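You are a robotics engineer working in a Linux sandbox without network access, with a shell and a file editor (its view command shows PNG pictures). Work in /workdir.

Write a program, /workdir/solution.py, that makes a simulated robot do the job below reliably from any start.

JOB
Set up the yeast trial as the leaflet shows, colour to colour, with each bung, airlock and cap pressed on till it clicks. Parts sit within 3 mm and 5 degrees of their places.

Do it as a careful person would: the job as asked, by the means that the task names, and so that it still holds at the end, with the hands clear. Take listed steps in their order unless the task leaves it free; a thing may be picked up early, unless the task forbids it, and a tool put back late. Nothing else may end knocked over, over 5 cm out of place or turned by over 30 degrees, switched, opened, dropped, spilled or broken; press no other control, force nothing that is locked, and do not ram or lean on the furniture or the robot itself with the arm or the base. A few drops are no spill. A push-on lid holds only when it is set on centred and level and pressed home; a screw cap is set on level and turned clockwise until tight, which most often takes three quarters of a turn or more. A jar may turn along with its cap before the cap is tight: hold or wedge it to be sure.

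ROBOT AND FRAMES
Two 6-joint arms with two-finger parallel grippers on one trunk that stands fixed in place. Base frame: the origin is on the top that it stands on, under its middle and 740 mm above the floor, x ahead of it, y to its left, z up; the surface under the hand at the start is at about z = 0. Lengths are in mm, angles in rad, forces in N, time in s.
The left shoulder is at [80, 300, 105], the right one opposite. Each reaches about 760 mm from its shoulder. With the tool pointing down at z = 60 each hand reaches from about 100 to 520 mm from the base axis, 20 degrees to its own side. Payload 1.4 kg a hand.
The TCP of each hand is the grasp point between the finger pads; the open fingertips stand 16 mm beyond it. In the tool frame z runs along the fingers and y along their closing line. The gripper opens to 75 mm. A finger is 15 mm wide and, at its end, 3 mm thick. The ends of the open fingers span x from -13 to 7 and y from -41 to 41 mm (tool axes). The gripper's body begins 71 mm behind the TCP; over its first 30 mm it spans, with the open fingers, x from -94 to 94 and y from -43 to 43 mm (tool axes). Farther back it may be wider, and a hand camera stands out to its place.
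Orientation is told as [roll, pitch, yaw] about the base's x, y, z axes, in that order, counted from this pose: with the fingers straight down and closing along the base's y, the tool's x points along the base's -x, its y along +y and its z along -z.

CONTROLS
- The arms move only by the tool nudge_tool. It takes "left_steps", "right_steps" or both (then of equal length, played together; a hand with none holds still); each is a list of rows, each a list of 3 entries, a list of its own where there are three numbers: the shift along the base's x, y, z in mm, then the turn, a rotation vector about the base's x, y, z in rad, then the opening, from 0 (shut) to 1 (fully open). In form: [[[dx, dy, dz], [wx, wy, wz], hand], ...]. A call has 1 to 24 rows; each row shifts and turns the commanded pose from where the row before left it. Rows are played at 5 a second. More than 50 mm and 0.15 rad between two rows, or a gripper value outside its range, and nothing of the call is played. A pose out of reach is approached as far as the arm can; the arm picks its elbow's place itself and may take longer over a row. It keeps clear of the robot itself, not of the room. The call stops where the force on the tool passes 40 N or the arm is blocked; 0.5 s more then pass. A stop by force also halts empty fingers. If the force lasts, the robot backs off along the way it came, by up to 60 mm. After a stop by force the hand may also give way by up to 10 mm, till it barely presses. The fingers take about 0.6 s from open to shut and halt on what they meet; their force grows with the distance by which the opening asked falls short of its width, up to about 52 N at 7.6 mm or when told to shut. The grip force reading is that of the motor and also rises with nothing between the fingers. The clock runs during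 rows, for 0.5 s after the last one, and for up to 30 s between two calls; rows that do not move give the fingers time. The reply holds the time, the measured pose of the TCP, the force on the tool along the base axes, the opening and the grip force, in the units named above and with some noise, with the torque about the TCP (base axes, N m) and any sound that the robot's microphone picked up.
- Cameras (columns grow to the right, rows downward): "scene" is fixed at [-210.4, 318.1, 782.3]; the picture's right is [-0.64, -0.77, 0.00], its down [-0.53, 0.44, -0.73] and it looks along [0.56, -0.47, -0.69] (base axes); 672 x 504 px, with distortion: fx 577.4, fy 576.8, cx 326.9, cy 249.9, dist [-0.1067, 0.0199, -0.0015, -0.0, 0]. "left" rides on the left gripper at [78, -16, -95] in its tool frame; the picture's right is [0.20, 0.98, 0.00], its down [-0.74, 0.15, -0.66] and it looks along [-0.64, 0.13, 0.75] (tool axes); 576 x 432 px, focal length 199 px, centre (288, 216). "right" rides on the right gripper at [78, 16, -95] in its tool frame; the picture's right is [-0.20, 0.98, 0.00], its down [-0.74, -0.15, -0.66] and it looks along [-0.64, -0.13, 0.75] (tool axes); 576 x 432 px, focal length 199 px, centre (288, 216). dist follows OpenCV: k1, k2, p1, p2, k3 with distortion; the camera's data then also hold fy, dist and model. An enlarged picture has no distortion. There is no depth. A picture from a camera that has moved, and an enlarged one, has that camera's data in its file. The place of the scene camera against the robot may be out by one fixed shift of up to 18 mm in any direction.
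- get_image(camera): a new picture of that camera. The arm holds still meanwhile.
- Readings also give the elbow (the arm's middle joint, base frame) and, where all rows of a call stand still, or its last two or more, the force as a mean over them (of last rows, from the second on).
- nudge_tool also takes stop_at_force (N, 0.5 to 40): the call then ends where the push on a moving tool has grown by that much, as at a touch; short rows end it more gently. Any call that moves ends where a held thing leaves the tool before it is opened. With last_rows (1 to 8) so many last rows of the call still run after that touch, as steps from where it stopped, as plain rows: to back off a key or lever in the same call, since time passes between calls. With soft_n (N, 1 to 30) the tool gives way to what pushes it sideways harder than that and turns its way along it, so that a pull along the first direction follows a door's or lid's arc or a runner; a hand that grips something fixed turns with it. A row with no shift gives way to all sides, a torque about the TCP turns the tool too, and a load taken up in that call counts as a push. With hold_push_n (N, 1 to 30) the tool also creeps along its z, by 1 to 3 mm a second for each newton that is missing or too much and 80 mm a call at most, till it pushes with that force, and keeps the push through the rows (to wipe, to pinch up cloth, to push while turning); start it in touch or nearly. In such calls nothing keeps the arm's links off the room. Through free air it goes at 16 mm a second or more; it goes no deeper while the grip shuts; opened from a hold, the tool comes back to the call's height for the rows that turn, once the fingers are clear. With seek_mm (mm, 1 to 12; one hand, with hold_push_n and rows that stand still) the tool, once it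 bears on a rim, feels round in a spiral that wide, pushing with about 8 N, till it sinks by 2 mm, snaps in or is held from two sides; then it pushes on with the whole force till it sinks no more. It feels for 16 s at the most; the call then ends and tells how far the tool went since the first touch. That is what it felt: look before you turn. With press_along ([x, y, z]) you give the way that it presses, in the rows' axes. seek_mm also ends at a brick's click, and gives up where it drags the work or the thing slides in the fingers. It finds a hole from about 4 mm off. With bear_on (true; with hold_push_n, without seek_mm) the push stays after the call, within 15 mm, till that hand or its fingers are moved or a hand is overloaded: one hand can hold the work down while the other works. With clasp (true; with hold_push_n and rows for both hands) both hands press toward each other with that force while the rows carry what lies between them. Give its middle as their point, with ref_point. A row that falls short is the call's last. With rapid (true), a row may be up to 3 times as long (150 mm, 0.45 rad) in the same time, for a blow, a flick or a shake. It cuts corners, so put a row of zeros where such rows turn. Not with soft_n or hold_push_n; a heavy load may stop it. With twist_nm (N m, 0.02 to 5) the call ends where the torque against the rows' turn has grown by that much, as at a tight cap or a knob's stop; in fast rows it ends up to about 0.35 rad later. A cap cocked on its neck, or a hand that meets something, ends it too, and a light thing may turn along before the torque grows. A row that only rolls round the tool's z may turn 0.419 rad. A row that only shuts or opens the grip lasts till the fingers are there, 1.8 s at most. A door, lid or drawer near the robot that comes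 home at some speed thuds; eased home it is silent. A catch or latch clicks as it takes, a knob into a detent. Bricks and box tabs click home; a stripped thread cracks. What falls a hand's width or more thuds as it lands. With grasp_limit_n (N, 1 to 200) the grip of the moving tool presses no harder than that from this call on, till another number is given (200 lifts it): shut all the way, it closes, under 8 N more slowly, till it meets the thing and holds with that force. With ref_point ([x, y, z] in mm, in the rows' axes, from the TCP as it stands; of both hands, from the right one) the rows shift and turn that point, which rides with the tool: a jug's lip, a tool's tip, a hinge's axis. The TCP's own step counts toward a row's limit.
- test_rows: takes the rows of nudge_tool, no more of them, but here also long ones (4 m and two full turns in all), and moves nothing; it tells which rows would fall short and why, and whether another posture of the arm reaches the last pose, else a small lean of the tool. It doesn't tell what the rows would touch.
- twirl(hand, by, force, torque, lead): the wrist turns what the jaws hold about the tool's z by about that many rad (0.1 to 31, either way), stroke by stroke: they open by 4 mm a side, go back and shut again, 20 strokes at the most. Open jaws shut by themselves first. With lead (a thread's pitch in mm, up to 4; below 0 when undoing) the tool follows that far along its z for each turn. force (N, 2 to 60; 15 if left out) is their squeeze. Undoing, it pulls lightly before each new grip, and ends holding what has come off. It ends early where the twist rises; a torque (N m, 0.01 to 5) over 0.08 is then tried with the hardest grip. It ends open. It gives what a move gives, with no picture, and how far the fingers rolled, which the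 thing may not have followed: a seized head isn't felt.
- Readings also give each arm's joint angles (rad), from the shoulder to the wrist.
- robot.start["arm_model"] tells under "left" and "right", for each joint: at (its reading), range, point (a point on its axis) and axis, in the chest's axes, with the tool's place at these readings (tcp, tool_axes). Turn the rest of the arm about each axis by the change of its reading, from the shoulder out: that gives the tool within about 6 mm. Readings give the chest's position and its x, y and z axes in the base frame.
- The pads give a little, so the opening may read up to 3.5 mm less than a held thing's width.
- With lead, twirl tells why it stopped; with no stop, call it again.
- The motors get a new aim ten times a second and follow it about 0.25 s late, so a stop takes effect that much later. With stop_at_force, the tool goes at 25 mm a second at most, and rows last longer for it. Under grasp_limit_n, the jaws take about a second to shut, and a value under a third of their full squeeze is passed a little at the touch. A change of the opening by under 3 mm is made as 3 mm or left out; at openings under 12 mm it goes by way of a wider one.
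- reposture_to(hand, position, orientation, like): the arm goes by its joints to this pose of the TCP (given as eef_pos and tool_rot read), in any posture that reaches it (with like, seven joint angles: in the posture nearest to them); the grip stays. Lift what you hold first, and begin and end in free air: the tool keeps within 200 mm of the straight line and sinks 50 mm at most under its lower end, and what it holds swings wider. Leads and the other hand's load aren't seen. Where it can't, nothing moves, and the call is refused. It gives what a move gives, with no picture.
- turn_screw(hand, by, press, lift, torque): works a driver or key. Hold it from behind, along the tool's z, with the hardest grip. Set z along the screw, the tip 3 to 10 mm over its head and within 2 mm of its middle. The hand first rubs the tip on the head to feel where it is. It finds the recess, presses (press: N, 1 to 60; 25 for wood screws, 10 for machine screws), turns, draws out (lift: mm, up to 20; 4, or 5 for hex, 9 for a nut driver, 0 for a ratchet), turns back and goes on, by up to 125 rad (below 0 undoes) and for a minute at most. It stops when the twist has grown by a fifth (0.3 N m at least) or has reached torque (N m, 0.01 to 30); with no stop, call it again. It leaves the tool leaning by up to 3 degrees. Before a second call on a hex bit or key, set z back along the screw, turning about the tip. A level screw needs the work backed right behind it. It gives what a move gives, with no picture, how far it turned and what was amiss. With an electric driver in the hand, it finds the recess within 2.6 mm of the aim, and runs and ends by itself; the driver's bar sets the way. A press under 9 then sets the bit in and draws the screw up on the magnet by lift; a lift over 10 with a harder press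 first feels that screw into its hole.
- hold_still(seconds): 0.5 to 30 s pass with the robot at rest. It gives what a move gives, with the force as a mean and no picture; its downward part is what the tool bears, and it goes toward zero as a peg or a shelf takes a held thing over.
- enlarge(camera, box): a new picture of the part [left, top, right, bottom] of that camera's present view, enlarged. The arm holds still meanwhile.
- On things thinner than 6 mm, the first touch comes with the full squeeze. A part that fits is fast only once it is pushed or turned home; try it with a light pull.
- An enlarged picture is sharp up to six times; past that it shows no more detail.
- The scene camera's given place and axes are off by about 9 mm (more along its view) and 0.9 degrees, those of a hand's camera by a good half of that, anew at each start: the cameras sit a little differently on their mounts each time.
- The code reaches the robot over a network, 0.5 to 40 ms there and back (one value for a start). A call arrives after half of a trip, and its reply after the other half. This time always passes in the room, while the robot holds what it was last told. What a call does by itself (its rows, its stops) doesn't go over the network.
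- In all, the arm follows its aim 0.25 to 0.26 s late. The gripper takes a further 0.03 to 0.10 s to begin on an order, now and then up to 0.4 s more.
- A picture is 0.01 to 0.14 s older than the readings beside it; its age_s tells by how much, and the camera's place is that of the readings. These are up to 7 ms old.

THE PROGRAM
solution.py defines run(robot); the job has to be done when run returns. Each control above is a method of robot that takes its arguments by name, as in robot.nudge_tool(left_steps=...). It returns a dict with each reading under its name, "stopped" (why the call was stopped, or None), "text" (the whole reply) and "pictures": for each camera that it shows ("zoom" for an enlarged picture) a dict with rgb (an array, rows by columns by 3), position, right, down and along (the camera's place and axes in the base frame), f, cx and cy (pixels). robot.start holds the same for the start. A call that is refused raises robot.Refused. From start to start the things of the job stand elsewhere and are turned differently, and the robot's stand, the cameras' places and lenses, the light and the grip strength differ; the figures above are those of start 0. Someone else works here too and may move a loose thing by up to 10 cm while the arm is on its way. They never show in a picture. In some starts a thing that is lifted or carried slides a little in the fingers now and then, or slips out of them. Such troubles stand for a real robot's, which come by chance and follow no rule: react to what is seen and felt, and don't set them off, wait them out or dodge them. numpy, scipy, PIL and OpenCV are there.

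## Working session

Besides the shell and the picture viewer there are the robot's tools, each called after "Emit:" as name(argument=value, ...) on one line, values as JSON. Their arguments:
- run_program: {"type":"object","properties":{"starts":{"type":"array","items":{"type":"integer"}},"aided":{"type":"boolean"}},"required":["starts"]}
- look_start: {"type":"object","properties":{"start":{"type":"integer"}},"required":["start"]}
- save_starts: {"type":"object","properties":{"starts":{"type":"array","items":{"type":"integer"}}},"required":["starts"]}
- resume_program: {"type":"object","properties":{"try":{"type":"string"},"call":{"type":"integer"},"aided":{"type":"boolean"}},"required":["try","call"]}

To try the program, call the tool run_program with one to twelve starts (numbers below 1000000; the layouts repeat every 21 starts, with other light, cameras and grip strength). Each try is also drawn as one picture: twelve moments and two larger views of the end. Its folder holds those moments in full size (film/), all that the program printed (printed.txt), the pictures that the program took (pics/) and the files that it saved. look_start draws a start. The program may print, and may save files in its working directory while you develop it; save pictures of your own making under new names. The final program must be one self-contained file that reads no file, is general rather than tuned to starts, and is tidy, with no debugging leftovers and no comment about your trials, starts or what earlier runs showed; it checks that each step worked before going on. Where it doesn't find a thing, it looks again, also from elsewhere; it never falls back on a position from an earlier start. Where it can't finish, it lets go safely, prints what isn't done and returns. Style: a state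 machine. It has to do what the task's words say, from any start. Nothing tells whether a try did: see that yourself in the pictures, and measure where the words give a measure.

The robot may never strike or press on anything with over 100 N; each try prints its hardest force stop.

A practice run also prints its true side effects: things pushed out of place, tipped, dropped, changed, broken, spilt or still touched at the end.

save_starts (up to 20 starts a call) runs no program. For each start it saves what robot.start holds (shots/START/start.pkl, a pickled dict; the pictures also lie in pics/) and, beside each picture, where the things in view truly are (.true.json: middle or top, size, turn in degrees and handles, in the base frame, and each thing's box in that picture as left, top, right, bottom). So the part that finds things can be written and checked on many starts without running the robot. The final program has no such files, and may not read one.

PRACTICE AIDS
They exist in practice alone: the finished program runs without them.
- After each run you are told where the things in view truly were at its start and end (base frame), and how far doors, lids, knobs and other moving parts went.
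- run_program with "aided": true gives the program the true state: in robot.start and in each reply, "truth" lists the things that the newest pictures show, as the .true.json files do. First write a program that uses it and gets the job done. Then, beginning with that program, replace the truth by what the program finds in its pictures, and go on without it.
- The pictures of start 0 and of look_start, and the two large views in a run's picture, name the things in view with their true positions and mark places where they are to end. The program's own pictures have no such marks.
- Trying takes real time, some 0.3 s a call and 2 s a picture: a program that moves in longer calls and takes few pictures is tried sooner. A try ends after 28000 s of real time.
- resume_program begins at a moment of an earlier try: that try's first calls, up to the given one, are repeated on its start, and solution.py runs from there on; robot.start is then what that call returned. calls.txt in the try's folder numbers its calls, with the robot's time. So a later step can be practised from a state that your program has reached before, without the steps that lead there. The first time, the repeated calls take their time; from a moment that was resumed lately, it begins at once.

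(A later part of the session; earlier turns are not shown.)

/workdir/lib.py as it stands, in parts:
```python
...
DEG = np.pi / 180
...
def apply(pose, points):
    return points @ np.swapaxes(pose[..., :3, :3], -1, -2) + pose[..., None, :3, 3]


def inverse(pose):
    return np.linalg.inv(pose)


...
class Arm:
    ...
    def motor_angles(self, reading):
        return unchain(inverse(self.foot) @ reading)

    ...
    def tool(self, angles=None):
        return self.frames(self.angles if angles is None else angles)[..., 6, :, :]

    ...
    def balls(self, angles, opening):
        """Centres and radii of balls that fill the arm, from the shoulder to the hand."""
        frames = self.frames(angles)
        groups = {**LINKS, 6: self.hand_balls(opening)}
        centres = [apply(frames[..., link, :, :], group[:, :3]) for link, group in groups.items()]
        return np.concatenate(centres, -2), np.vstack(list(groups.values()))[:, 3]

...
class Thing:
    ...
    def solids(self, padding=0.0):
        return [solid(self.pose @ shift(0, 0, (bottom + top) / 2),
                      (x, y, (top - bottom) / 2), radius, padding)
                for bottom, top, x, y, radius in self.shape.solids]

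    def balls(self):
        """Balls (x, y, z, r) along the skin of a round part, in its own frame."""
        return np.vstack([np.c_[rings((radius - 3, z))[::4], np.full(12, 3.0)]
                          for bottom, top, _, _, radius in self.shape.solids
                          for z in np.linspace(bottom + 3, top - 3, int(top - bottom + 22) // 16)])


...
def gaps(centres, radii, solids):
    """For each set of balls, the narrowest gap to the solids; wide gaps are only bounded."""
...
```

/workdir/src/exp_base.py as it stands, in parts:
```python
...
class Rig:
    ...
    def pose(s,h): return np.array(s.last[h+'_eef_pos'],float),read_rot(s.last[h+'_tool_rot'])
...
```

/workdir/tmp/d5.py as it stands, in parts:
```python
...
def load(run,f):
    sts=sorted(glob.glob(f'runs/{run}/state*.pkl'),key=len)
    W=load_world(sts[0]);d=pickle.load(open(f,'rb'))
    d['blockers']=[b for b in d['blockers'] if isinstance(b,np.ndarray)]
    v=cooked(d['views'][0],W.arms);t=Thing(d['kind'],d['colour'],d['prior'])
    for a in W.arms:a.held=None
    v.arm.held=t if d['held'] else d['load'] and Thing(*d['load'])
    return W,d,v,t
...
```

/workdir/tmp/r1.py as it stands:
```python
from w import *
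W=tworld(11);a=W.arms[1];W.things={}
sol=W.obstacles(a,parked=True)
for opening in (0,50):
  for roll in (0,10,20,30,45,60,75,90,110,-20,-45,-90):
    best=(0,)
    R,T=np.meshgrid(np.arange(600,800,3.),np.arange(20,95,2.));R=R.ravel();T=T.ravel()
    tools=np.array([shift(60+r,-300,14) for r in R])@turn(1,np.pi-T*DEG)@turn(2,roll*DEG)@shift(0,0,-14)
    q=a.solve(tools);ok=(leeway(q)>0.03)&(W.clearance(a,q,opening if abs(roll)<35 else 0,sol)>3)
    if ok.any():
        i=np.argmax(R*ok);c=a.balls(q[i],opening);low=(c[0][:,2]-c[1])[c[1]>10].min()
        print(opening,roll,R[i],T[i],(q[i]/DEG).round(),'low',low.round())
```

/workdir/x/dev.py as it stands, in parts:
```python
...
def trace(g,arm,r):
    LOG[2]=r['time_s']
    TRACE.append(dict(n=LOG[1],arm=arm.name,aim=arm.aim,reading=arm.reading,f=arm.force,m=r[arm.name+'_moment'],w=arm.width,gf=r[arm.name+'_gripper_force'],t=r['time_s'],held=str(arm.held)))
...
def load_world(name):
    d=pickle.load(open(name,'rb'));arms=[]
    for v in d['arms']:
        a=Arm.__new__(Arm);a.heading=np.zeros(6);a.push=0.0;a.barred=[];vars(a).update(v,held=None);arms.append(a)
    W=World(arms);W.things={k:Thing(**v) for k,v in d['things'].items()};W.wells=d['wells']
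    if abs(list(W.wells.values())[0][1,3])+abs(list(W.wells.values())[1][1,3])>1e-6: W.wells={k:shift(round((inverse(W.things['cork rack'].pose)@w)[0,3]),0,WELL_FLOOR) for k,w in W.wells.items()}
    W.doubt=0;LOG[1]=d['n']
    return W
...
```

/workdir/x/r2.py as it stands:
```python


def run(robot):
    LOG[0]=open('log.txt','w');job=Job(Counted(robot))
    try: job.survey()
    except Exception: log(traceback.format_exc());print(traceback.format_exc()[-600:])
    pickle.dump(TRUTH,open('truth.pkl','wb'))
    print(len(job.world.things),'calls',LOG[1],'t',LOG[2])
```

```bash
cd /workdir; sed -n 251,470p m/k_job.py; cat x/dev.py x/r1.py
```

```text
            return State.LIFT
        self.aim()
        return State.INSERT if self.tries[f'refit {part}'] % 3 else State.LOOSEN

    def lift(self):
        if not self.withdraw():
            raise Trouble(f'the {self.part} did not come away')
        self.check_grasp()
        return State.CARRY

    def loosen(self):
        """Draws a part that has not snapped off its seat, unless the support rises with it."""
        rig, arm, part, support = self.rig, self.arm, self.part, self.support
        start, standing = arm.tool(), support.pose
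        rig.glide(arm, shift(12 * UP) @ start, 3)
        rise, stayed = arm.tool()[2, 3] - start[2, 3], part.kind == 'bottle'
        if not stayed:
            support.pose = shift(rise / 2 * UP) @ standing
            self.measure(support, JUST_SET + (0, 0, 2, 0, 0, 0))
            stayed, support.pose = support.pose[2, 3] - standing[2, 3] < rise / 3, standing
        if stayed:
            rig.glide(arm, self.over_target(part.shape.sinks + HOVER + 6) @ arm.grasp, 4)
            return State.LINE_UP
        self.fast = True
        rig.glide(arm, start, 3)
        return State.INSERT

    def carry(self):
        arm, part, move = self.arm, self.part, self.move
        stance = self.stance(move.goal, move.role)
        if stance is None:
            raise Trouble(f'the {part} cannot be put there the way it is held')
        self.target = stance.tool @ inverse(arm.grasp)
        rise = HOVER + STROKE + part.shape.sinks * (move.role == 'seat')
        log('   stance', stance.cost, arm.solve(stance.tool) / DEG)  # DEV
        self.rig.travel(arm, arm.solve(shift(rise * UP) @ stance.tool))
        return State.LINE_UP if move.role == 'seat' else State.SET_DOWN

    def line_up(self):
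        """Brings the part's lower end just over its seat, and looks after each stroke."""
        rig, arm, sinks = self.rig, self.arm, self.part.shape.sinks
        self.tries['line-ups'] += 1
        seen = False
        self.check_grasp()
        rig.glide(arm, self.over_target(sinks + HOVER + STROKE / 2) @ arm.grasp, 4)
        for k, gain in enumerate((1, 1, 1, 0.6, 0.6, 0.6, 0.6, 0.6, 0.6)):
            rig.stroke(arm, self.over_target(sinks + (HOVER / 2 if k else HOVER)), gain=gain)
            seen |= self.sight()
            if k > 2 and not seen:
                raise Trouble(f'the {self.support} is not to be seen')
            if k and seen and self.misalignment() < 0.7 + 0.15 * k:
                self.check_grasp()
                if self.misalignment() < 1.0 + 0.15 * k:
                    return State.INSERT
        raise Trouble(f'the {self.part} cannot be lined up')

    def insert(self):
        """Lowers the part into or onto its seat, till it is about to be gripped there."""
        arm, shape = self.arm, self.part.shape
        self.snaps = self.rig.snaps
        stages = sorted({max(shape.sinks - 10, shape.catch + 3), shape.catch + 3}, reverse=True)
        if any(self.sink_to(height) > 4.5 for height in stages) or self.cocked():
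            self.tries[f'blocked {self.part}'] += 1
            self.rig.glide(arm, self.over_target(shape.sinks + HOVER + 6) @ arm.grasp, 4)
            if self.tries['line-ups'] >= 4:
                raise Trouble(f'the {self.part} does not go in')
            return State.LINE_UP
        if shape.force:
            self.rig.set_fingers(arm, 0, grasp_limit_n=shape.clench)
        self.lag = arm.lag()
        if np.isinf(self.sink_to(shape.catch * bool(shape.twist))) or not shape.force:
            return State.RELEASE
        return State.TWIST if shape.twist else State.PRESS

    def twist(self):
        """Twists the part to and fro half way in, so that it finds a turn in which it is gripped."""
        arm, axis, start = self.arm, shift(self.target[:3, 3]), self.arm.tool()
        solids = self.world.obstacles(arm, [self.support])
        turns = np.arange(0, self.part.shape.twist + DEG, 5 * DEG)
        postures = arm.solve(axis @ turn(2, -turns) @ inverse(axis) @ start)
        free = (leeway(postures) > 0.03) & (self.world.clearance(arm, postures, arm.width, solids) > 3)
        postures = postures[np.logical_and.accumulate(free)]
        for stretch in (postures[1:], postures[-2:-6:-1]):
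            if len(stretch) and not self.rig.follow(arm, stretch):
                return State.RELEASE
            off = difference(arm.tool(stretch[-1]), arm.tool())  # DEV
            log('   twist', len(stretch), 'off', off[:3], off[3:] / DEG, 'F', arm.force, 'w', arm.width, tr(self.part), tr(self.support))  # DEV
        self.lag = arm.lag()
        return State.PRESS

    def press(self):
        """Pushes harder and harder till the part snaps home."""
        arm, part = self.arm, self.part
        home = shift((self.target[2, 3] - part.pose[2, 3]) * UP) @ arm.tool()
        for share in (0.25, 0.5, 0.75, 1.0):
            if self.snapped() or part.pose[2, 3] < self.target[2, 3] - 8:
                break
            free = self.rig.bear(arm, home, share * part.shape.force, self.lag)
            off = difference(home, arm.tool())  # DEV
            log('   push', arm.push, 'off', off[:3], off[3:] / DEG, 'F', arm.force, 'w', arm.width, tr(part), tr(self.support))  # DEV
            if not free:
                break
        return State.RELEASE

    def set_down(self):
        self.check_grasp()
        self.rig.glide(self.arm, shift(HOVER * UP) @ self.target @ self.arm.grasp, 4)
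        self.rig.creep(self.arm, self.target[:3, 3] - self.part.pose[:3, 3] - UP)
        return State.RELEASE

    def release(self):
        rig, arm, part = self.rig, self.arm, self.part
        if arm.push:
            rig.bear(arm, arm.tool(), 0, self.lag)
        arm.held = None
        rig.set_fingers(arm, self.width + NARROW_GAP)
        short = self.move.role != 'leave' and not self.snapped()
        part.pose = self.over_target(short * part.shape.catch / 2)
        self.withdraw()
        return State.CHECK

    def check(self):
        """Sees whether the part lies where it was put, and whether it is home."""
        part, seating = self.part, self.move.role != 'leave'
        part.home = seating and self.snapped()
        sighting = self.measure(part, IN_STACK if part.home else JUST_SET if seating else AT_REST)
        if seating and part.kind == 'bottle':
            part.home = sighting is not Sighting.ABSENT and self.world.gap(part) < 5
        elif seating and not part.home:
            self.measure(self.support, IN_STACK)
            part.home = self.fast and sighting is Sighting.SEEN and self.world.gap(part) < 0.5
        if seating: log('   check', (inverse(self.world.seat(part)) @ part.pose)[:3, 3], self.world.gap(part), self.snapped(), part.home)  # DEV
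        return State.CHOOSE

    def recover(self):
        """Frees the hand after trouble: it puts down what it still holds, or opens, and rises."""
        arm, part = self.arm, self.part
        self.tries['recoveries'] += 1
        if self.tries['recoveries'] > 4:
            return State.LET_GO
        if arm.push or (arm.held and self.move.role != 'leave' and np.isfinite(self.world.gap(part))):
            return State.RELEASE
        if not (arm.held and self.holding()):
            return State.LET_GO
        self.move = replace(self.move, role='leave')
        self.withdraw()
        self.check_grasp()
        places = [pose for pose in resting_places(self.world, part)
                  if length(pose[:2, 3] - self.move.goal[:2, 3]) > 1]
        for pose in places:
            if self.stance(pose, 'leave'):
                self.move = replace(self.move, goal=pose)
                return State.CARRY
        return State.LET_GO

    def let_go(self):
        """Opens the hand and takes it away; what it holds is first lowered till it touches."""
        rig, arm, part = self.rig, self.arm, self.part
        arm.push = 0
        with suppress(Trouble):
            if arm.held and self.holding():
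                rig.glide(arm, shift(-resting_height(part.shape, part.pose) * UP) @ arm.tool(), 4,
                          stop_at_force=15)
        with suppress(Trouble):
            if arm.opening == 0:
                arm.held = None
                self.lose(part)
                rig.set_fingers(arm, self.width + WIDE_GAP)
            for least in (-4, 5, 5):
                if least < 0 or arm.tool()[2, 3] < 150:
                    self.withdraw(least)
        return State.CHOOSE

    def search(self):
        """Looks for a missing part, in widening circles round the place where it was last seen."""
        rig, world = self.rig, self.world
        kind, colour = min(world.missing(), key=lambda each: self.tries[f'search {each[1]} {each[0]}'])
        name, views = f'{colour} {kind}', []
        world.doubt = world.missing_height()
        table = table_grid(40).reshape(-1, 3)
        away = length(table - self.last_seen.get(name, np.zeros(3)))
        self.tries[f'search {name}'] += 1
        for circle, (radius, count) in enumerate(((110, 3), (300, 5), (2000, 10))):
            targets = table[away < radius]
            for arm in world.arms:
                own = targets[targets[:, 1] * arm.side > 0]
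                if len(own) >= len(targets) / 3:
                    views += rig.tour(arm, own, count, 220)
            found = [each for usual in (True, False)
                     for each in find_parts(views, colour, [kind], world.things.values(), usual)]
            if found and circle >= min(self.tries[f'search {name}'] - 2, 2):
                _, world.things[name] = max(found, key=lambda each: each[0])
                log('   found', name, ctr(world.things[name]), tr(name))  # DEV
                return State.CHOOSE
        self.tries[f'search {name}'] += 2
        return State.CHOOSE

    def finish(self):
        """Takes the hands clear, and tells what is not done."""
        for arm in self.world.arms:
            with suppress(Trouble):
                self.rig.park(arm)
        home = {str(part) for part in self.world.parts() if part.home}
        undone = [f'{colour} {kind}' for kind in KINDS for colour in COLOURS
                  if f'{colour} {kind}' not in home]
        print('Not in place: ' + ', '.join(undone) if undone else 'The yeast trial is set up.')
        return State.DONE


def run(robot):
    Job(robot).run()


import pickle,time,os,traceback
np.set_printoptions(precision=1,suppress=True,linewidth=220)
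LOG=[None,0,0.0];TRACE=[];SHOTS=[];TRUTH={}
def log(*a):
    a=[round(float(x),2) if isinstance(x,(float,np.floating)) else x for x in a]
    if LOG[0] is None: print(*a)
    else: print(f'[{LOG[1]} {LOG[2]:.0f}s]',*a,file=LOG[0],flush=True)
def trace(g,arm,r):
    LOG[2]=r['time_s']
    TRACE.append(dict(n=LOG[1],arm=arm.name,aim=arm.aim,reading=arm.reading,f=arm.force,m=r[arm.name+'_moment'],w=arm.width,gf=r[arm.name+'_gripper_force'],t=r['time_s'],held=str(arm.held)))
def raw(v):
    R=v.reported
    return dict(arm=v.arm.name,pic=dict(png=cv2.imencode('.png',v.rgb)[1],f=v.focal,cx=v.centre[0],cy=v.centre[1],position=R[:3,3],right=R[:3,0],down=R[:3,1],along=R[:3,2]),heading=v.backlash/DRAG,reading=v.reading,width=v.opening,other=v.other[1:])
def cooked(r,arms):
    a=arms[r['arm']=='right'];o=arms[r['arm']=='left'];a.reading,a.width=r['reading'],r['width'];a.angles=a.motor_angles(a.reading)
    a.heading=r.get('heading',np.zeros(6));v=View(a,dict(r['pic'],rgb=cv2.imdecode(r['pic']['png'],1)));v.other=(o,*r['other']);return v
def crop(thing,v,size=300,pose=None,tint=True,reach=3):
    pose=thing.pose if pose is None else pose
    P,N=outline(thing,pose,v)
    if len(P)==0: return np.zeros((size,size,3),'u1')
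    px,dep=v.project(P);q=np.clip(px,0,v.size);c=(q.min(0)+q.max(0))/2;h=np.ptp(q,axis=0).max()*.7+4;s=size/2/h
    M=np.array([[s,0,size/2-(c[0]-.5)*s],[0,s,size/2-(c[1]-.5)*s]]);img=cv2.warpAffine(v.rgb[...,::-1],M,(size,size),flags=cv2.INTER_CUBIC)
    if tint: m=cv2.warpAffine(v.tinted(thing.colour)*255,M,(size,size))>127;img[cv2.morphologyEx(m.astype('u1'),cv2.MORPH_GRADIENT,np.ones((2,2)))>0]=(255,255,0)
    off=find_edges(v,thing.colour,px,N,max(1.5,reach*v.focal/dep.mean()));seen=v.shows(P,past_hand=thing is not v.arm.held)
    for p,n,o,k in zip(px,N,off,seen):
        cv2.circle(img,((p-c)*s+size/2).astype(int).tolist(),1,(0,255,0) if k else (0,90,0),-1)
        if o==o and k: cv2.circle(img,((p+n*o-c)*s+size/2).astype(int).tolist(),1,(255,0,255),-1)
    return img
def shot(tag,thing,v,pose,score,blockers=()):
    if v is None: return
    os.makedirs('fits',exist_ok=True)
    im=cv2.resize(crop(thing,v,300,pose,tint=False),(340,255)) if thing.kind=='rack' else wire(thing,v,pose,255,blockers)
    cv2.putText(im,f'{LOG[1]} {thing} {score:.2f}',(2,12),0,.45,(255,255,255),1);cv2.imwrite(f'fits/{LOG[1]:04d}_{tag}_{thing.kind}.jpg',im)
    h=v.arm.held
    pickle.dump(dict(tag=tag,kind=thing.kind,colour=thing.colour,prior=thing.pose,pose=pose,score=score,blockers=list(blockers),held=thing is h,load=h and (h.kind,h.colour,h.pose),views=[raw(v)],truth=dict(TRUTH)),open(f'fits/{LOG[1]:04d}_{tag}_{thing.kind}.pkl','wb'))
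class Counted:
    def __init__(s,robot): s.r=robot;s.start=robot.start;s.Refused=robot.Refused
    def __getattr__(s,n):
        def f(**k):
            LOG[1]+=1;r=getattr(s.r,n)(**k)
            for l in r['text'].split('\n'):
                if any(w in l.lower() for w in ('click','thud','sound','heard','crack')): log('SOUND',l[:200])
            T=r.get('truth')
            if T:
                for t in (T['things'] if isinstance(T,dict) else T): TRUTH[t['name'].replace('trial ','').replace('dust ','')]=dict(t,n=LOG[1])
            return r
        return f
def tr(p):
    t=TRUTH.get(str(p))
    return '' if not t else f"T{LOG[1]-t['n']}:{t['centre']} tilt {t['tilt']} yaw {t['yaw']}"
def ctr(p,pose=None):
    pose=p.pose if pose is None else pose
    return f"{(pose@[0,0,p.shape.height/2,1])[:3]} lean {lean(pose)/DEG:.1f}"
def save_state(job,name):
    W=job.world
    pickle.dump(dict(n=LOG[1],arms=[{k:v for k,v in vars(a).items() if k!='held'} for a in W.arms],things={k:vars(t) for k,t in W.things.items()},wells=W.wells,extra={k:v for k,v in vars(W).items() if k in ('known',)}),open(name,'wb'))
def load_world(name):
    d=pickle.load(open(name,'rb'));arms=[]
    for v in d['arms']:
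        a=Arm.__new__(Arm);a.heading=np.zeros(6);a.push=0.0;a.barred=[];vars(a).update(v,held=None);arms.append(a)
    W=World(arms);W.things={k:Thing(**v) for k,v in d['things'].items()};W.wells=d['wells']
    if abs(list(W.wells.values())[0][1,3])+abs(list(W.wells.values())[1][1,3])>1e-6: W.wells={k:shift(round((inverse(W.things['cork rack'].pose)@w)[0,3]),0,WELL_FLOOR) for k,w in W.wells.items()}
    W.doubt=0;LOG[1]=d['n']
    return W
def resumed(robot,name):
    W=load_world(name);pics={h:dict(position=[0,0,0],right=[1,0,0],down=[0,1,0],along=[0,0,1]) for h in ('left','right')}
    r=Counted(robot);n=LOG[1];r.start=dict(r.hold_still(seconds=.5),pictures=pics);job=Job(r);job.world=job.rig.world=W;job.rig.arms=W.arms
    for a in W.arms: a.update(r.start)
    job.survey=lambda:State.CHOOSE
    return job
def wire(thing,v,pose,size=400,blockers=()):
    P,N,_=wireframe(thing,pose,v,blockers);img=cv2.resize(v.rgb[...,::-1],(size*4//3,size),interpolation=cv2.INTER_AREA);s=size/v.size[1]
    if len(P):
        o,S=edge_strengths(v,P,N,3);S=(S*(np.abs(o)<.35)).max(1)
        for p,k in zip(v.project(P)[0],S): cv2.circle(img,((p*s-.5)*16).astype(int).tolist(),20,(0,255,0) if k>.4 else (255,0,255),-1,cv2.LINE_AA,4)
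    return img


def run(robot):
    LOG[0]=open('log.txt','w');opts=open('/workdir/resume.txt').read().split() if robot.start['time_s']>0 else []
    job=resumed(robot,opts[0]) if opts else Job(Counted(robot))
    if len(opts)>1:
        choose=job.choose
        def limited():
            s=choose()
            return State.DONE if s is State.APPROACH and job.part.kind not in opts[1:] else s
        job.choose=limited
    try: job.run()
    except Exception: log(traceback.format_exc());print(traceback.format_exc()[-600:])
    pickle.dump(TRACE,open('trace.pkl','wb'))
    print('home',sum(p.home for p in job.world.parts()),'snaps',job.rig.snaps,'troubles',job.tries['troubles'],'calls',LOG[1],'t',LOG[2])
```

```bash
cd /workdir; grep -n -B8 "missed" runs/040_start195/log.txt | cut -c1-230 | head -90
```

```text
419-[743 890s] CHOOSE yellow cap
420-[743 890s]    move red cap right seat 4.61 0 w 41 h 20.89 tilt 30.0 [-9.7 12.9 26.8 21.1  3.1 -4.2] [368.8 -99.6]
421-[743 890s] APPROACH red cap
422-[748 896s]    measure red cap 0.82 1.0 0.72 [ 447.2 -357.1    8.1] lean 0.6 d [ 1.5 -0.3 -0.2] T0:[443.0, -360.0, 8.0] tilt 0 yaw -112.0
423-[751 898s]    measure red cap 0.74 1.0 0.62 [ 446.7 -357.1    8. ] lean 0.5 d [-0.6 -0.1 -0.1] T0:[443.0, -360.0, 8.0] tilt 0 yaw -112.0
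424-[751 898s] GRIP red cap
425-[759 908s]    settle [-8.   0.5 -9.8] [0.1 2.6 0.2] 3 [-4.3  0.2 -2.5 -0.2  1.4  0.5]
426-[760 912s]    grip 0.0 16.9 [ 0.4 -1.3  8.9]
427:[760 912s] TROUBLE the fingers missed the red cap
--
435-[772 926s] CHOOSE red cap
436-[772 926s]    move red cap right seat 5.47 0 w 41 h 20.89 tilt 30.0 [-9.8 12.8 26.9 21.   3.1 -4.3] [368.8 -99.6]
437-[772 926s] APPROACH red cap
438-[779 935s]    measure red cap 0.82 1.0 0.72 [ 447.1 -358.     8.2] lean 0.7 d [ 1.6 -0.6 -0. ] T0:[443.0, -360.0, 8.0] tilt 0 yaw -112.0
439-[782 937s]    measure red cap 0.76 1.0 0.59 [ 445.8 -357.3    8.1] lean 0.3 d [-1.3  0.7 -0.1] T0:[443.0, -360.0, 8.0] tilt 0 yaw -112.0
440-[782 937s] GRIP red cap
441-[790 947s]    settle [-7.1  0.6 -8.6] [ 0.1  2.1 -0.3] 3 [-8.4  0.6 -8.7  0.2  2.4 -0.1]
442-[791 952s]    grip 0.0 7.0 [ 0.  -0.7  6.4]
443:[791 952s] TROUBLE the fingers missed the red cap
--
451-[803 965s] CHOOSE red cap
452-[803 965s]    move red cap right seat 5.43 0 w 41 h 20.89 tilt 30.0 [-9.7 12.8 26.8 21.1  3.1 -4.2] [368.8 -99.6]
453-[803 965s] APPROACH red cap
454-[808 973s]    measure red cap 0.8 1.0 0.72 [ 446.7 -358.1    8.1] lean 0.6 d [ 0.9 -1.2 -0.4] T0:[443.0, -360.0, 8.0] tilt 0 yaw -112.0
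455-[811 974s]    measure red cap 0.74 1.0 0.58 [ 446.6 -357.2    7.9] lean 0.5 d [-0.2  0.9 -0.2] T0:[443.0, -360.0, 8.0] tilt 0 yaw -112.0
456-[811 974s] GRIP red cap
457-[819 984s]    settle [-5.  -1.2 -8.3] [-0.1  1.5 -0.7] 3 [-0.9 -0.3 -1.5 -0.2  0.7  0.1]
458-[820 988s]    grip 0.0 0.0 [-0.3 -0.6  8.4]
459:[820 988s] TROUBLE the fingers missed the red cap
--
469-[857 1036s] CHOOSE red cap
470-[857 1036s]    move red cap right seat 7.96 0 w 41 h 20.89 tilt 30.0 [-9.7 13.  26.9 20.8  3.1 -4.2] [368.8 -99.6]
471-[857 1036s] APPROACH red cap
472-[866 1051s]    measure red cap 0.79 1.0 0.72 [ 446.8 -357.2    8. ] lean 0.5 d [ 0.8 -0.3  0.9] T0:[443.0, -360.0, 8.0] tilt 0 yaw -112.0
473-[869 1053s]    measure red cap 0.74 1.0 0.6 [ 446.3 -356.6    8. ] lean 0.3 d [-0.5  0.7  0. ] T0:[443.0, -360.0, 8.0] tilt 0 yaw -112.0
474-[869 1053s] GRIP red cap
475-[877 1063s]    settle [-7.6  1.8 -8.8] [ 0.4  2.1 -0.3] 3 [-3.4 -0.1 -2.3 -0.1  1.6 -0.1]
476-[878 1067s]    grip 0.0 4.9 [ 1.5 -1.2  8.6]
477:[878 1067s] TROUBLE the fingers missed the red cap
--
489-[991 1232s] CHOOSE red cap
490-[991 1232s]    move red cap right seat 7.46 0 w 41 h 20.89 tilt 30.0 [-9.7 13.  26.9 20.9  3.1 -4.2] [368.8 -99.6]
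491-[991 1232s] APPROACH red cap
492-[998 1241s]    measure red cap 0.8 1.0 0.71 [ 447.3 -357.3    8. ] lean 0.7 d [ 1.4 -0.4  0.3] T0:[443.0, -360.0, 8.0] tilt 0 yaw -112.0
493-[1001 1243s]    measure red cap 0.76 1.0 0.58 [ 446.4 -356.9    7.8] lean 0.3 d [-1.   0.4 -0.2] T0:[443.0, -360.0, 8.0] tilt 0 yaw -112.0
494-[1001 1243s] GRIP red cap
495-[1009 1253s]    settle [-7.4  2.6 -8.9] [ 0.5  2.2 -0.2] 3 [-0.  -0.1 -0.5 -0.  -0.2 -0.1]
496-[1010 1257s]    grip 0.0 1.5 [-0.  -0.9  8.4]
497:[1010 1257s] TROUBLE the fingers missed the red cap
```

```bash
cd /workdir; sed -n 419,540p runs/040_start195/log.txt | cut -c1-230; ./mo 040_start195 746-762; ls runs/040_start195/pics | awk -F_ '$1>=745 && $1<=772' | grep png
```

```text
[743 890s] CHOOSE yellow cap
[743 890s]    move red cap right seat 4.61 0 w 41 h 20.89 tilt 30.0 [-9.7 12.9 26.8 21.1  3.1 -4.2] [368.8 -99.6]
[743 890s] APPROACH red cap
[748 896s]    measure red cap 0.82 1.0 0.72 [ 447.2 -357.1    8.1] lean 0.6 d [ 1.5 -0.3 -0.2] T0:[443.0, -360.0, 8.0] tilt 0 yaw -112.0
[751 898s]    measure red cap 0.74 1.0 0.62 [ 446.7 -357.1    8. ] lean 0.5 d [-0.6 -0.1 -0.1] T0:[443.0, -360.0, 8.0] tilt 0 yaw -112.0
[751 898s] GRIP red cap
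[759 908s]    settle [-8.   0.5 -9.8] [0.1 2.6 0.2] 3 [-4.3  0.2 -2.5 -0.2  1.4  0.5]
[760 912s]    grip 0.0 16.9 [ 0.4 -1.3  8.9]
[760 912s] TROUBLE the fingers missed the red cap
[760 912s] RECOVER red cap
[760 912s] LET_GO red cap
[763 915s] CHOOSE red cap
[763 915s] SEARCH red cap
[772 926s] red True [('cap', 446.0, -357.0, 8.0, 0.9)]
[772 926s] red False [('cap', 446.0, -357.0, 8.0, 0.88)]
[772 926s]    found red cap [ 445.5 -357.3    8.2] lean 0.0 T0:[443.0, -360.0, 8.0] tilt 0 yaw -112.0
[772 926s] CHOOSE red cap
[772 926s]    move red cap right seat 5.47 0 w 41 h 20.89 tilt 30.0 [-9.8 12.8 26.9 21.   3.1 -4.3] [368.8 -99.6]
[772 926s] APPROACH red cap
[779 935s]    measure red cap 0.82 1.0 0.72 [ 447.1 -358.     8.2] lean 0.7 d [ 1.6 -0.6 -0. ] T0:[443.0, -360.0, 8.0] tilt 0 yaw -112.0
[782 937s]    measure red cap 0.76 1.0 0.59 [ 445.8 -357.3    8.1] lean 0.3 d [-1.3  0.7 -0.1] T0:[443.0, -360.0, 8.0] tilt 0 yaw -112.0
[782 937s] GRIP red cap
[790 947s]    settle [-7.1  0.6 -8.6] [ 0.1  2.1 -0.3] 3 [-8.4  0.6 -8.7  0.2  2.4 -0.1]
[791 952s]    grip 0.0 7.0 [ 0.  -0.7  6.4]
[791 952s] TROUBLE the fingers missed the red cap
[791 952s] RECOVER red cap
[791 952s] LET_GO red cap
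[794 954s] CHOOSE red cap
[794 954s] SEARCH red cap
[803 965s] red True [('cap', 446.0, -357.0, 9.0, 0.92)]
[803 965s] red False [('cap', 446.0, -357.0, 8.0, 0.92)]
[803 965s]    found red cap [ 445.9 -356.9    8.6] lean 0.0 T0:[443.0, -360.0, 8.0] tilt 0 yaw -112.0
[803 965s] CHOOSE red cap
[803 965s]    move red cap right seat 5.43 0 w 41 h 20.89 tilt 30.0 [-9.7 12.8 26.8 21.1  3.1 -4.2] [368.8 -99.6]
[803 965s] APPROACH red cap
[808 973s]    measure red cap 0.8 1.0 0.72 [ 446.7 -358.1    8.1] lean 0.6 d [ 0.9 -1.2 -0.4] T0:[443.0, -360.0, 8.0] tilt 0 yaw -112.0
[811 974s]    measure red cap 0.74 1.0 0.58 [ 446.6 -357.2    7.9] lean 0.5 d [-0.2  0.9 -0.2] T0:[443.0, -360.0, 8.0] tilt 0 yaw -112.0
[811 974s] GRIP red cap
[819 984s]    settle [-5.  -1.2 -8.3] [-0.1  1.5 -0.7] 3 [-0.9 -0.3 -1.5 -0.2  0.7  0.1]
[820 988s]    grip 0.0 0.0 [-0.3 -0.6  8.4]
[820 988s] TROUBLE the fingers missed the red cap
[820 988s] RECOVER red cap
[820 988s] LET_GO red cap
[827 994s] CHOOSE red cap
[827 994s] SEARCH red cap
[838 1008s] red True [('cap', 447.0, -357.0, 5.0, 0.97)]
[838 1008s] red False [('cap', 447.0, -357.0, 5.0, 0.96)]
[857 1036s] red True [('cap', 446.0, -357.0, 7.0, 0.96)]
[857 1036s] red False [('cap', 446.0, -357.0, 7.0, 0.95)]
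[857 1036s]    found red cap [ 446.1 -356.9    7.1] lean 0.0 T0:[443.0, -360.0, 8.0] tilt 0 yaw -112.0
[857 1036s] CHOOSE red cap
[857 1036s]    move red cap right seat 7.96 0 w 41 h 20.89 tilt 30.0 [-9.7 13.  26.9 20.8  3.1 -4.2] [368.8 -99.6]
[857 1036s] APPROACH red cap
[866 1051s]    measure red cap 0.79 1.0 0.72 [ 446.8 -357.2    8. ] lean 0.5 d [ 0.8 -0.3  0.9] T0:[443.0, -360.0, 8.0] tilt 0 yaw -112.0
[869 1053s]    measure red cap 0.74 1.0 0.6 [ 446.3 -356.6    8. ] lean 0.3 d [-0.5  0.7  0. ] T0:[443.0, -360.0, 8.0] tilt 0 yaw -112.0
[869 1053s] GRIP red cap
[877 1063s]    settle [-7.6  1.8 -8.8] [ 0.4  2.1 -0.3] 3 [-3.4 -0.1 -2.3 -0.1  1.6 -0.1]
[878 1067s]    grip 0.0 4.9 [ 1.5 -1.2  8.6]
[878 1067s] TROUBLE the fingers missed the red cap
[878 1067s] RECOVER red cap
[878 1067s] LET_GO red cap
[885 1073s] CHOOSE red cap
[885 1073s] SEARCH red cap
[894 1084s] red True [('cap', 446.0, -357.0, 8.0, 0.89)]
[894 1084s] red False [('cap', 446.0, -357.0, 8.0, 0.89)]
[915 1114s] red True [('cap', 446.0, -357.0, 7.0, 0.88)]
[915 1114s] red False [('cap', 446.0, -357.0, 8.0, 0.89)]
[991 1232s] red True [('cap', 446.0, -357.0, 8.0, 0.73)]
[991 1232s] red False [('cap', 446.0, -357.0, 8.0, 0.73)]
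[991 1232s]    found red cap [ 446.  -356.9    7.7] lean 0.0 T0:[443.0, -360.0, 8.0] tilt 0 yaw -112.0
[991 1232s] CHOOSE red cap
[991 1232s]    move red cap right seat 7.46 0 w 41 h 20.89 tilt 30.0 [-9.7 13.  26.9 20.9  3.1 -4.2] [368.8 -99.6]
[991 1232s] APPROACH red cap
[998 1241s]    measure red cap 0.8 1.0 0.71 [ 447.3 -357.3    8. ] lean 0.7 d [ 1.4 -0.4  0.3] T0:[443.0, -360.0, 8.0] tilt 0 yaw -112.0
[1001 1243s]    measure red cap 0.76 1.0 0.58 [ 446.4 -356.9    7.8] lean 0.3 d [-1.   0.4 -0.2] T0:[443.0, -360.0, 8.0] tilt 0 yaw -112.0
[1001 1243s] GRIP red cap
[1009 1253s]    settle [-7.4  2.6 -8.9] [ 0.5  2.2 -0.2] 3 [-0.  -0.1 -0.5 -0.  -0.2 -0.1]
[1010 1257s]    grip 0.0 1.5 [-0.  -0.9  8.4]
[1010 1257s] TROUBLE the fingers missed the red cap
[1010 1257s] RECOVER red cap
[1010 1257s] LET_GO red cap
[1017 1263s] CHOOSE red cap
[1017 1263s] SEARCH red cap
[1028 1279s] red True [('cap', 433.0, -358.0, 8.0, 0.84)]
[1028 1279s] red False [('cap', 433.0, -358.0, 8.0, 0.89)]
[1045 1302s] red True [('cap', 433.0, -358.0, 8.0, 0.91)]
[1045 1302s] red False [('cap', 433.0, -358.0, 8.0, 0.93)]
[1119 1407s] red True [('cap', 433.0, -358.0, 8.0, 0.89)]
[1119 1407s] red False [('cap', 433.0, -358.0, 8.0, 0.93)]
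[1119 1407s]    found red cap [ 432.7 -358.1    7.6] lean 0.0 T0:[430.0, -361.0, 8.0] tilt 0 yaw -126.0
[1119 1407s] CHOOSE red cap
[1119 1407s]    move red cap right seat 11.33 0 w 41 h 19.84 tilt 40.0 [ -21.5   33.8   -2.5   71.6   40.1 -110.5] [368.8 -99.6]
[1119 1407s] APPROACH red cap
[1124 1415s]    measure red cap 0.71 1.0 0.93 [ 431.3 -357.4    8.4] lean 0.4 d [-1.4  0.8  0.8] T0:[430.0, -361.0, 8.0] tilt 0 yaw -126.0
[1127 1417s]    measure red cap 0.72 1.0 0.82 [ 432.  -357.2    7.4] lean 0.5 d [ 0.7  0.1 -1. ] T0:[430.0, -361.0, 8.0] tilt 0 yaw -126.0
[1127 1417s] GRIP red cap
[1129 1419s]    settle [-0.4 -0.8  0.5] [ 0.3  0.6 -0.3] 0 [-0.4 -0.8  0.5  0.3  0.6 -0.3]
[1130 1422s]    grip 40.3 6.5 [-0.2 -0.2  0.7]
[1130 1422s] LIFT red cap
[1133 1424s]    measure red cap 0.83 1.0 1.0 [ 431.6 -372.7   58.2] lean 0.7 d [ 1.8 -0.9  0.9] T0:[430.0, -376.0, 58.0] tilt 1 yaw -126.0
[1133 1424s] CARRY red cap
[1133 1424s]    stance 4.41 [35.  -3.5  2.1 52.9 -7.3  7.5]
[1137 1435s] LINE_UP red cap
[1138 1435s]    measure red cap 0.83 1.0 1.0 [375.4 -95.1 241. ] lean 1.1 d [ 0.1  0.2 -0.1] T0:[374.0, -98.0, 241.0] tilt 1 yaw 173.0
[1143 1439s]    measure red airlock 0.57 0.94 0.78 [370.  -99.9 170.6] lean 1.0 d [ 1.5 -0.   0.2] T0:[368.0, -103.0, 170.0] tilt 0 yaw 145.0
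[1143 1439s]    line [-0.9 -1.5 18.1] 0.75 T0:[367.0, -104.0, 230.0] tilt 0 yaw 173.0 T0:[368.0, -103.0, 170.0] tilt 0 yaw 145.0
[1146 1442s]    measure red airlock 0.59 0.91 0.79 [ 369.8 -100.   170.9] lean 1.2 d [-0.1 -0.   0.3] T0:[368.0, -103.0, 170.0] tilt 0 yaw 145.0
[1146 1442s]    line [ 1.4  1.3 16.3] 0.71 T0:[369.0, -101.0, 228.0] tilt 0 yaw 173.0 T0:[368.0, -103.0, 170.0] tilt 0 yaw 145.0
[1149 1446s]    measure red airlock 0.57 0.94 0.76 [ 369.7 -100.2  171. ] lean 1.3 d [ 0.  -0.2  0.1] T0:[368.0, -103.0, 170.0] tilt 0 yaw 145.0
[1149 1446s]    line [-0.9  0.4 14.9] 1.0 T0:[367.0, -102.0, 227.0] tilt 0 yaw 173.0 T0:[368.0, -103.0, 170.0] tilt 0 yaw 145.0
[1150 1446s]    measure red cap 0.83 1.0 1.0 [368.1 -99.7 227.3] lean 0.7 d [0.1 0.1 0.4] T0:[367.0, -102.0, 227.0] tilt 0 yaw 173.0
[1150 1446s] INSERT red cap
[1152 1449s]    in 6 [0.5 0.5 1.4] [-0.5  0.7 -0.2] F [1.8 0.2 1.8] w 40.3 T0:[367.0, -102.0, 219.0] tilt 1 yaw 173.0 T0:[368.0, -103.0, 170.0] tilt 0 yaw 145.0
[1153 1449s]    measure red cap 0.81 1.0 1.0 [ 369.  -100.   219.3] lean 0.8 d [-0.2 -0.3 -0.2] T0:[367.0, -102.0, 219.0] tilt 1 yaw 173.0
[1156 1451s]    in 0 [ 0.3 -0.2  0.8] [-0.3  0.5 -0.1] F [1.6 1.3 2.9] w 40.1 T0:[368.0, -102.0, 212.0] tilt 1 yaw 173.0 T0:[368.0, -103.0, 170.0] tilt 0 yaw 145.0
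[1156 1451s] PRESS red cap
[1157 1452s]    push 5.0 off [ 0.2 -0.1  0.9] [ 0.4 -0.7 -0.1] F [0.5 1.1 6.9] w 40.1 T0:[368.0, -102.0, 212.0] tilt 1 yaw 173.0 T0:[368.0, -103.0, 170.0] tilt 0 yaw 145.0
[1158 1453s]    push 10.0 off [1.4 0.5 1.1] [ 0.2 -0.6 -0.1] F [-2.2 -2.1  9. ] w 40.1 T0:[368.0, -102.0, 212.0] tilt 1 yaw 173.0 T0:[368.0, -103.0, 170.0] tilt 0 yaw 146.0
[1159 1453s] SOUND heard: snap
[1159 1454s]    push 15.0 off [-0.   0.8  0.3] [-0.1 -0.4  0. ] F [-0.6 -1.9 16. ] w 40.3 T0:[368.0, -103.0, 211.0] tilt 0 yaw 173.0 T0:[368.0, -103.0, 170.0] tilt 0 yaw 145.0
[1159 1454s] RELEASE red cap
[1163 1458s] CHECK red cap
745_zoom.png
748_zoom.png
757_zoom.png
762_zoom.png
767_zoom.png
770_zoom.png
```

View /workdir/tmp/mo.png

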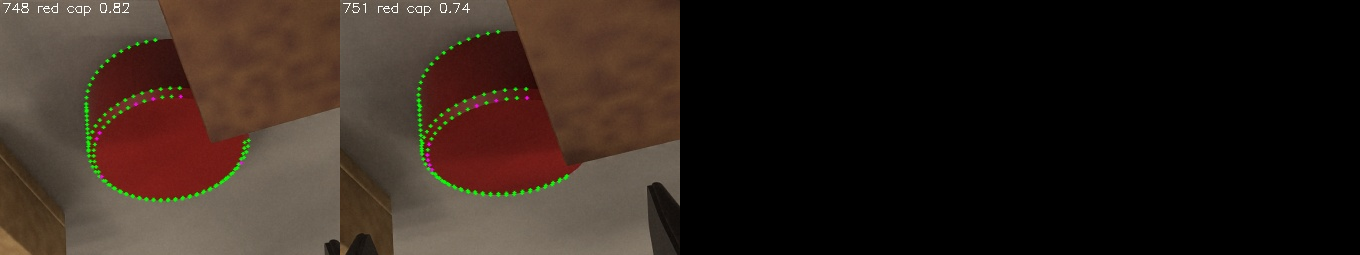

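```bash
cd /workdir; sed -n 1,60p runs/040_start195/log.txt | cut -c1-200 | grep -E "rack|stand|leaflet|cap |level"; ls runs/040_start195/ | head -60; cat tmp/c4.py
```

```text
[90 128s] leaflet 312 395
[90 128s] rack 0.71 0.76
[90 128s] stand 0.72 0.88
[90 128s] level [ 0.1  0.1 -0.5] [ 0.1 -0.3  0.2  0.2  0.5  0.  -0.5 -0.4  0.1 -0.2  0.2]
[164 247s] leaflet 558 400
[164 247s] rack 0.79 0.81
[164 247s] stand 0.75 0.89
[164 247s] level [-0.1  0.   0.4] [ 0.1 -0.3  0.1  0.   0.5 -0.1 -0.2 -0.  -0.   0.  -0. ]
[164 247s] white leaflet [643.1 -85.2 132. ] lean 60.0 
[164 247s] cork rack [ 371.8 -197.2   20.1] lean 0.0 
[164 247s] wood stand [ 453.7 -486.8   13.8] lean 0.0 
[164 247s] red cap [ 445.9 -356.7    8.4] lean 0.0 T0:[443.0, -360.0, 8.0] tilt 0 yaw -112.0
[164 247s] yellow cap [ 511.8 -302.1    8.1] lean 0.0 T0:[509.0, -306.0, 8.0] tilt 0 yaw -106.0
[164 247s] blue cap [ 302.8 -442.3    8.2] lean 0.0 T0:[300.0, -445.0, 8.0] tilt 0 yaw -63.0
calls.txt
film
film.png
fits
log.txt
pics
printed.txt
solution.py
state.pkl
state1017.pkl
state1119.pkl
state1164.pkl
state164.pkl
state208.pkl
state254.pkl
state300.pkl
state358.pkl
state409.pkl
state462.pkl
state494.pkl
state548.pkl
state595.pkl
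state648.pkl
state693.pkl
state743.pkl
state763.pkl
state772.pkl
state794.pkl
state803.pkl
state827.pkl
state857.pkl
state885.pkl
state991.pkl
trace.pkl
from r2 import *
d,a0,b0=sys.argv[1],int(sys.argv[2]),int(sys.argv[3])
W=load_world(f'runs/{d}/{sys.argv[4] if len(sys.argv)>4 else "state"}.pkl');T=pickle.load(open(f'runs/{d}/trace.pkl','rb'))
for t in T:
    if a0<=t['n']<=b0:
        a=W.arms[t['arm']=='right'];q=a.motor_angles(t['reading']);c,r=a.balls(q[None],t['w'])
        near=[(str(th),round(float(gaps(c,r,th.solids())[0]))) for th in W.things.values() if gaps(c,r,th.solids())[0]<20]
        print(t['n'],t['arm'][0],round(t['t']),q/DEG,(a.motor_angles(t['aim'])-q)/DEG,a.tool(q)[:3,3].round(),t['f'].round(),near)
```

```bash
cd /workdir; ./py tmp/c4.py 040_start195 748 762 state743; ./py tmp/c4.py 040_start195 998 1011 state991; cat > tmp/q1.py <<'E'
from r2 import *
W=load_world('runs/040_start195/state743.pkl')
for k,t in W.things.items():
    if t.kind in('rack','stand'): print(k,t.pose[:3,3],np.arctan2(t.pose[1,0],t.pose[0,0])/DEG)
T=pickle.load(open('runs/040_start195/trace.pkl','rb'))
for t in T:
    if t['n'] in(753,755,757,759):
        a=W.arms[1];q=a.motor_angles(t['reading']);c,r=a.balls(q[None],t['w'])
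        rack=W.things['cork rack']
        g=np.array([gaps(c[:,k:k+1],r[k:k+1],rack.solids())[0] for k in range(len(r))])
        for k in np.argsort(g)[:4]: print(t['n'],k,g[k].round(1),apply(inverse(a.tool(q)),c[0,k]),r[k],apply(inverse(rack.pose),c[0,k]))
E
./py tmp/q1.py
```

```text
750 r 898 [-10.3  10.7  23.8  25.7   3.1  -4.7] [-0.6 -1.3  2.3 -1.9  0.7 -0.9] [ 441. -361.   45.] [-0.  0.  1.] [('cork rack', 19), ('wood stand', 7), ('red cap', 14), ('blue bottle', 11), ('blue airlock', 17), ('blue cap', 12)]
753 r 900 [-9.6 11.7 27.1 18.9  3.3 -3.9] [-0.7 -0.3  2.5 -0.5  0.6 -0. ] [ 450. -356.   31.] [ 0. -2.  6.] [('cork rack', 15), ('wood stand', 9), ('red cap', 11), ('blue bottle', 8), ('blue airlock', 13), ('blue cap', 8)]
755 r 903 [-9.8 12.4 26.9 20.8  3.3 -3.7] [-0.5  0.1  2.9 -1.1  0.5 -0.6] [ 442. -356.   24.] [ 1. -0.  7.] [('cork rack', 10), ('wood stand', 8), ('red cap', 11), ('blue bottle', 8), ('blue airlock', 13), ('blue cap', 7)]
757 r 905 [-9.7 12.6 27.3 19.4  3.3 -3.7] [-0.5  0.1  3.1 -0.4  0.4 -0.5] [ 445. -356.   23.] [ 1. -1.  8.] [('cork rack', 11), ('wood stand', 8), ('red cap', 10), ('blue bottle', 9), ('blue airlock', 11), ('blue cap', 5)]
759 r 908 [-9.7 12.5 27.5 19.   3.3 -3.7] [-0.6 -0.   3.5 -0.3  0.4 -0.6] [ 446. -356.   23.] [ 0. -1.  9.] [('cork rack', 12), ('wood stand', 8), ('red cap', 10), ('blue bottle', 8), ('blue airlock', 11), ('blue cap', 5)]
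760 r 912 [-9.6 12.3 27.8 18.2  3.3 -3.6] [-0.6  0.2  3.2  0.4  0.4 -0.6] [ 448. -356.   24.] [ 0. -1.  9.] [('cork rack', 10), ('red cap', -9), ('blue bottle', 8), ('blue airlock', 10), ('blue cap', 5)]
761 r 914 [-9.5 12.3 27.8 18.2  3.3 -3.6] [-0.7  0.2  3.2  0.4  0.4 -0.6] [ 448. -355.   24.] [ 0. -1.  9.] [('cork rack', 11), ('wood stand', 9), ('red cap', 9), ('blue bottle', 7), ('blue airlock', 10), ('blue cap', 5)]
1000 r 1243 [-9.8 10.7 24.3 25.1  3.  -4.4] [-1.4 -1.2  1.8 -1.2  1.  -1.7] [ 442. -357.   43.] [0. 0. 2.] [('cork rack', 18), ('wood stand', 10), ('blue bottle', 8), ('blue airlock', 14), ('blue cap', 9), ('red cap', 16)]
1003 r 1245 [-10.1  12.   26.8  19.4   3.2  -4.5] [-1.2 -0.4  2.2 -0.1  1.  -1.3] [ 448. -360.   30.] [-1. -1.  7.] [('cork rack', 15), ('wood stand', 5), ('blue bottle', 11), ('blue airlock', 16), ('blue cap', 10), ('red cap', 9)]
1005 r 1248 [-9.8 12.5 27.2 20.1  3.2 -4.3] [-1.3 -0.2  2.2  0.3  0.9 -1.2] [ 443. -357.   23.] [1. 0. 7.] [('cork rack', 9), ('wood stand', 7), ('blue bottle', 8), ('blue airlock', 12), ('blue cap', 6), ('red cap', 11)]
1007 r 1250 [-9.8 12.4 27.8 18.6  3.3 -4.3] [-1.1 -0.2  2.4  1.2  0.7 -1.1] [ 446. -357.   23.] [ 2. -1. 10.] [('cork rack', 11), ('wood stand', 7), ('blue bottle', 10), ('blue airlock', 11), ('blue cap', 5), ('red cap', 11)]
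1009 r 1253 [-9.6 12.9 26.9 20.9  3.2 -4.2] [-1.2 -0.5  2.9 -0.2  0.7 -1. ] [ 441. -355.   21.] [ 0. -1.  8.] [('cork rack', 7), ('wood stand', 9), ('blue bottle', 7), ('blue airlock', 10), ('blue cap', 5), ('red cap', 10)]
1010 r 1257 [-9.6 12.7 27.2 19.8  3.3 -4.3] [-1.2 -0.3  2.6  0.9  0.6 -0.9] [ 444. -355.   22.] [-0. -1.  8.] [('cork rack', 7), ('blue bottle', 8), ('blue airlock', 10), ('blue cap', 5), ('red cap', -9)]
1011 r 1258 [-9.6 12.7 27.2 19.8  3.3 -4.3] [-1.2 -0.2  2.6  1.   0.6 -1. ] [ 444. -355.   22.] [-0. -1.  8.] [('cork rack', 9), ('wood stand', 9), ('blue bottle', 8), ('blue airlock', 10), ('blue cap', 5), ('red cap', 10)]
cork rack [ 371.8 -197.2    0.1] 90.39739482876631
wood stand [ 453.7 -486.8   -0.2] 90.46217973748328
753 156 15.4 [[  84.   16. -110.]] 22.0 [[-129.1   51.2   76.9]]
753 65 17.8 [[  3.   39.3 -22. ]] 5.0 [[-118.9  -66.6   47.4]]
753 51 18.3 [[ -0.2  38.5 -31. ]] 7.2272727272727275 [[-119.5  -64.3   56.7]]
753 66 18.4 [[  3.   45.  -33.3]] 5.0 [[-112.6  -61.1   57. ]]
755 51 9.9 [[ -0.2  38.5 -31. ]] 7.2272727272727275 [[-119.4  -58.    51.2]]
755 65 10.0 [[  3.   39.3 -22. ]] 5.0 [[-118.8  -59.9   41.8]]
755 66 10.2 [[  3.   45.  -33.3]] 5.0 [[-112.5  -54.8   51.6]]
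755 70 10.5 [[  3.   35.3 -33.3]] 4.0 [[-122.1  -53.7   51.6]]
757 66 11.0 [[  3.   45.  -33.3]] 5.0 [[-112.6  -57.6   49.9]]
757 70 11.1 [[  3.   35.3 -33.3]] 4.0 [[-122.2  -56.4   49.9]]
757 51 11.2 [[ -0.2  38.5 -31. ]] 7.2272727272727275 [[-119.4  -60.7   49.6]]
757 156 12.1 [[  84.   16. -110.]] 22.0 [[-128.7   54.2   72.8]]
759 156 11.6 [[  84.   16. -110.]] 22.0 [[-128.5   53.7   72.4]]
759 66 11.7 [[  3.   45.  -33.3]] 5.0 [[-112.3  -58.2   50.2]]
759 70 11.8 [[  3.   35.3 -33.3]] 4.0 [[-121.9  -57.    50.2]]
759 51 11.9 [[ -0.2  38.5 -31. ]] 7.2272727272727275 [[-119.2  -61.4   49.9]]
```

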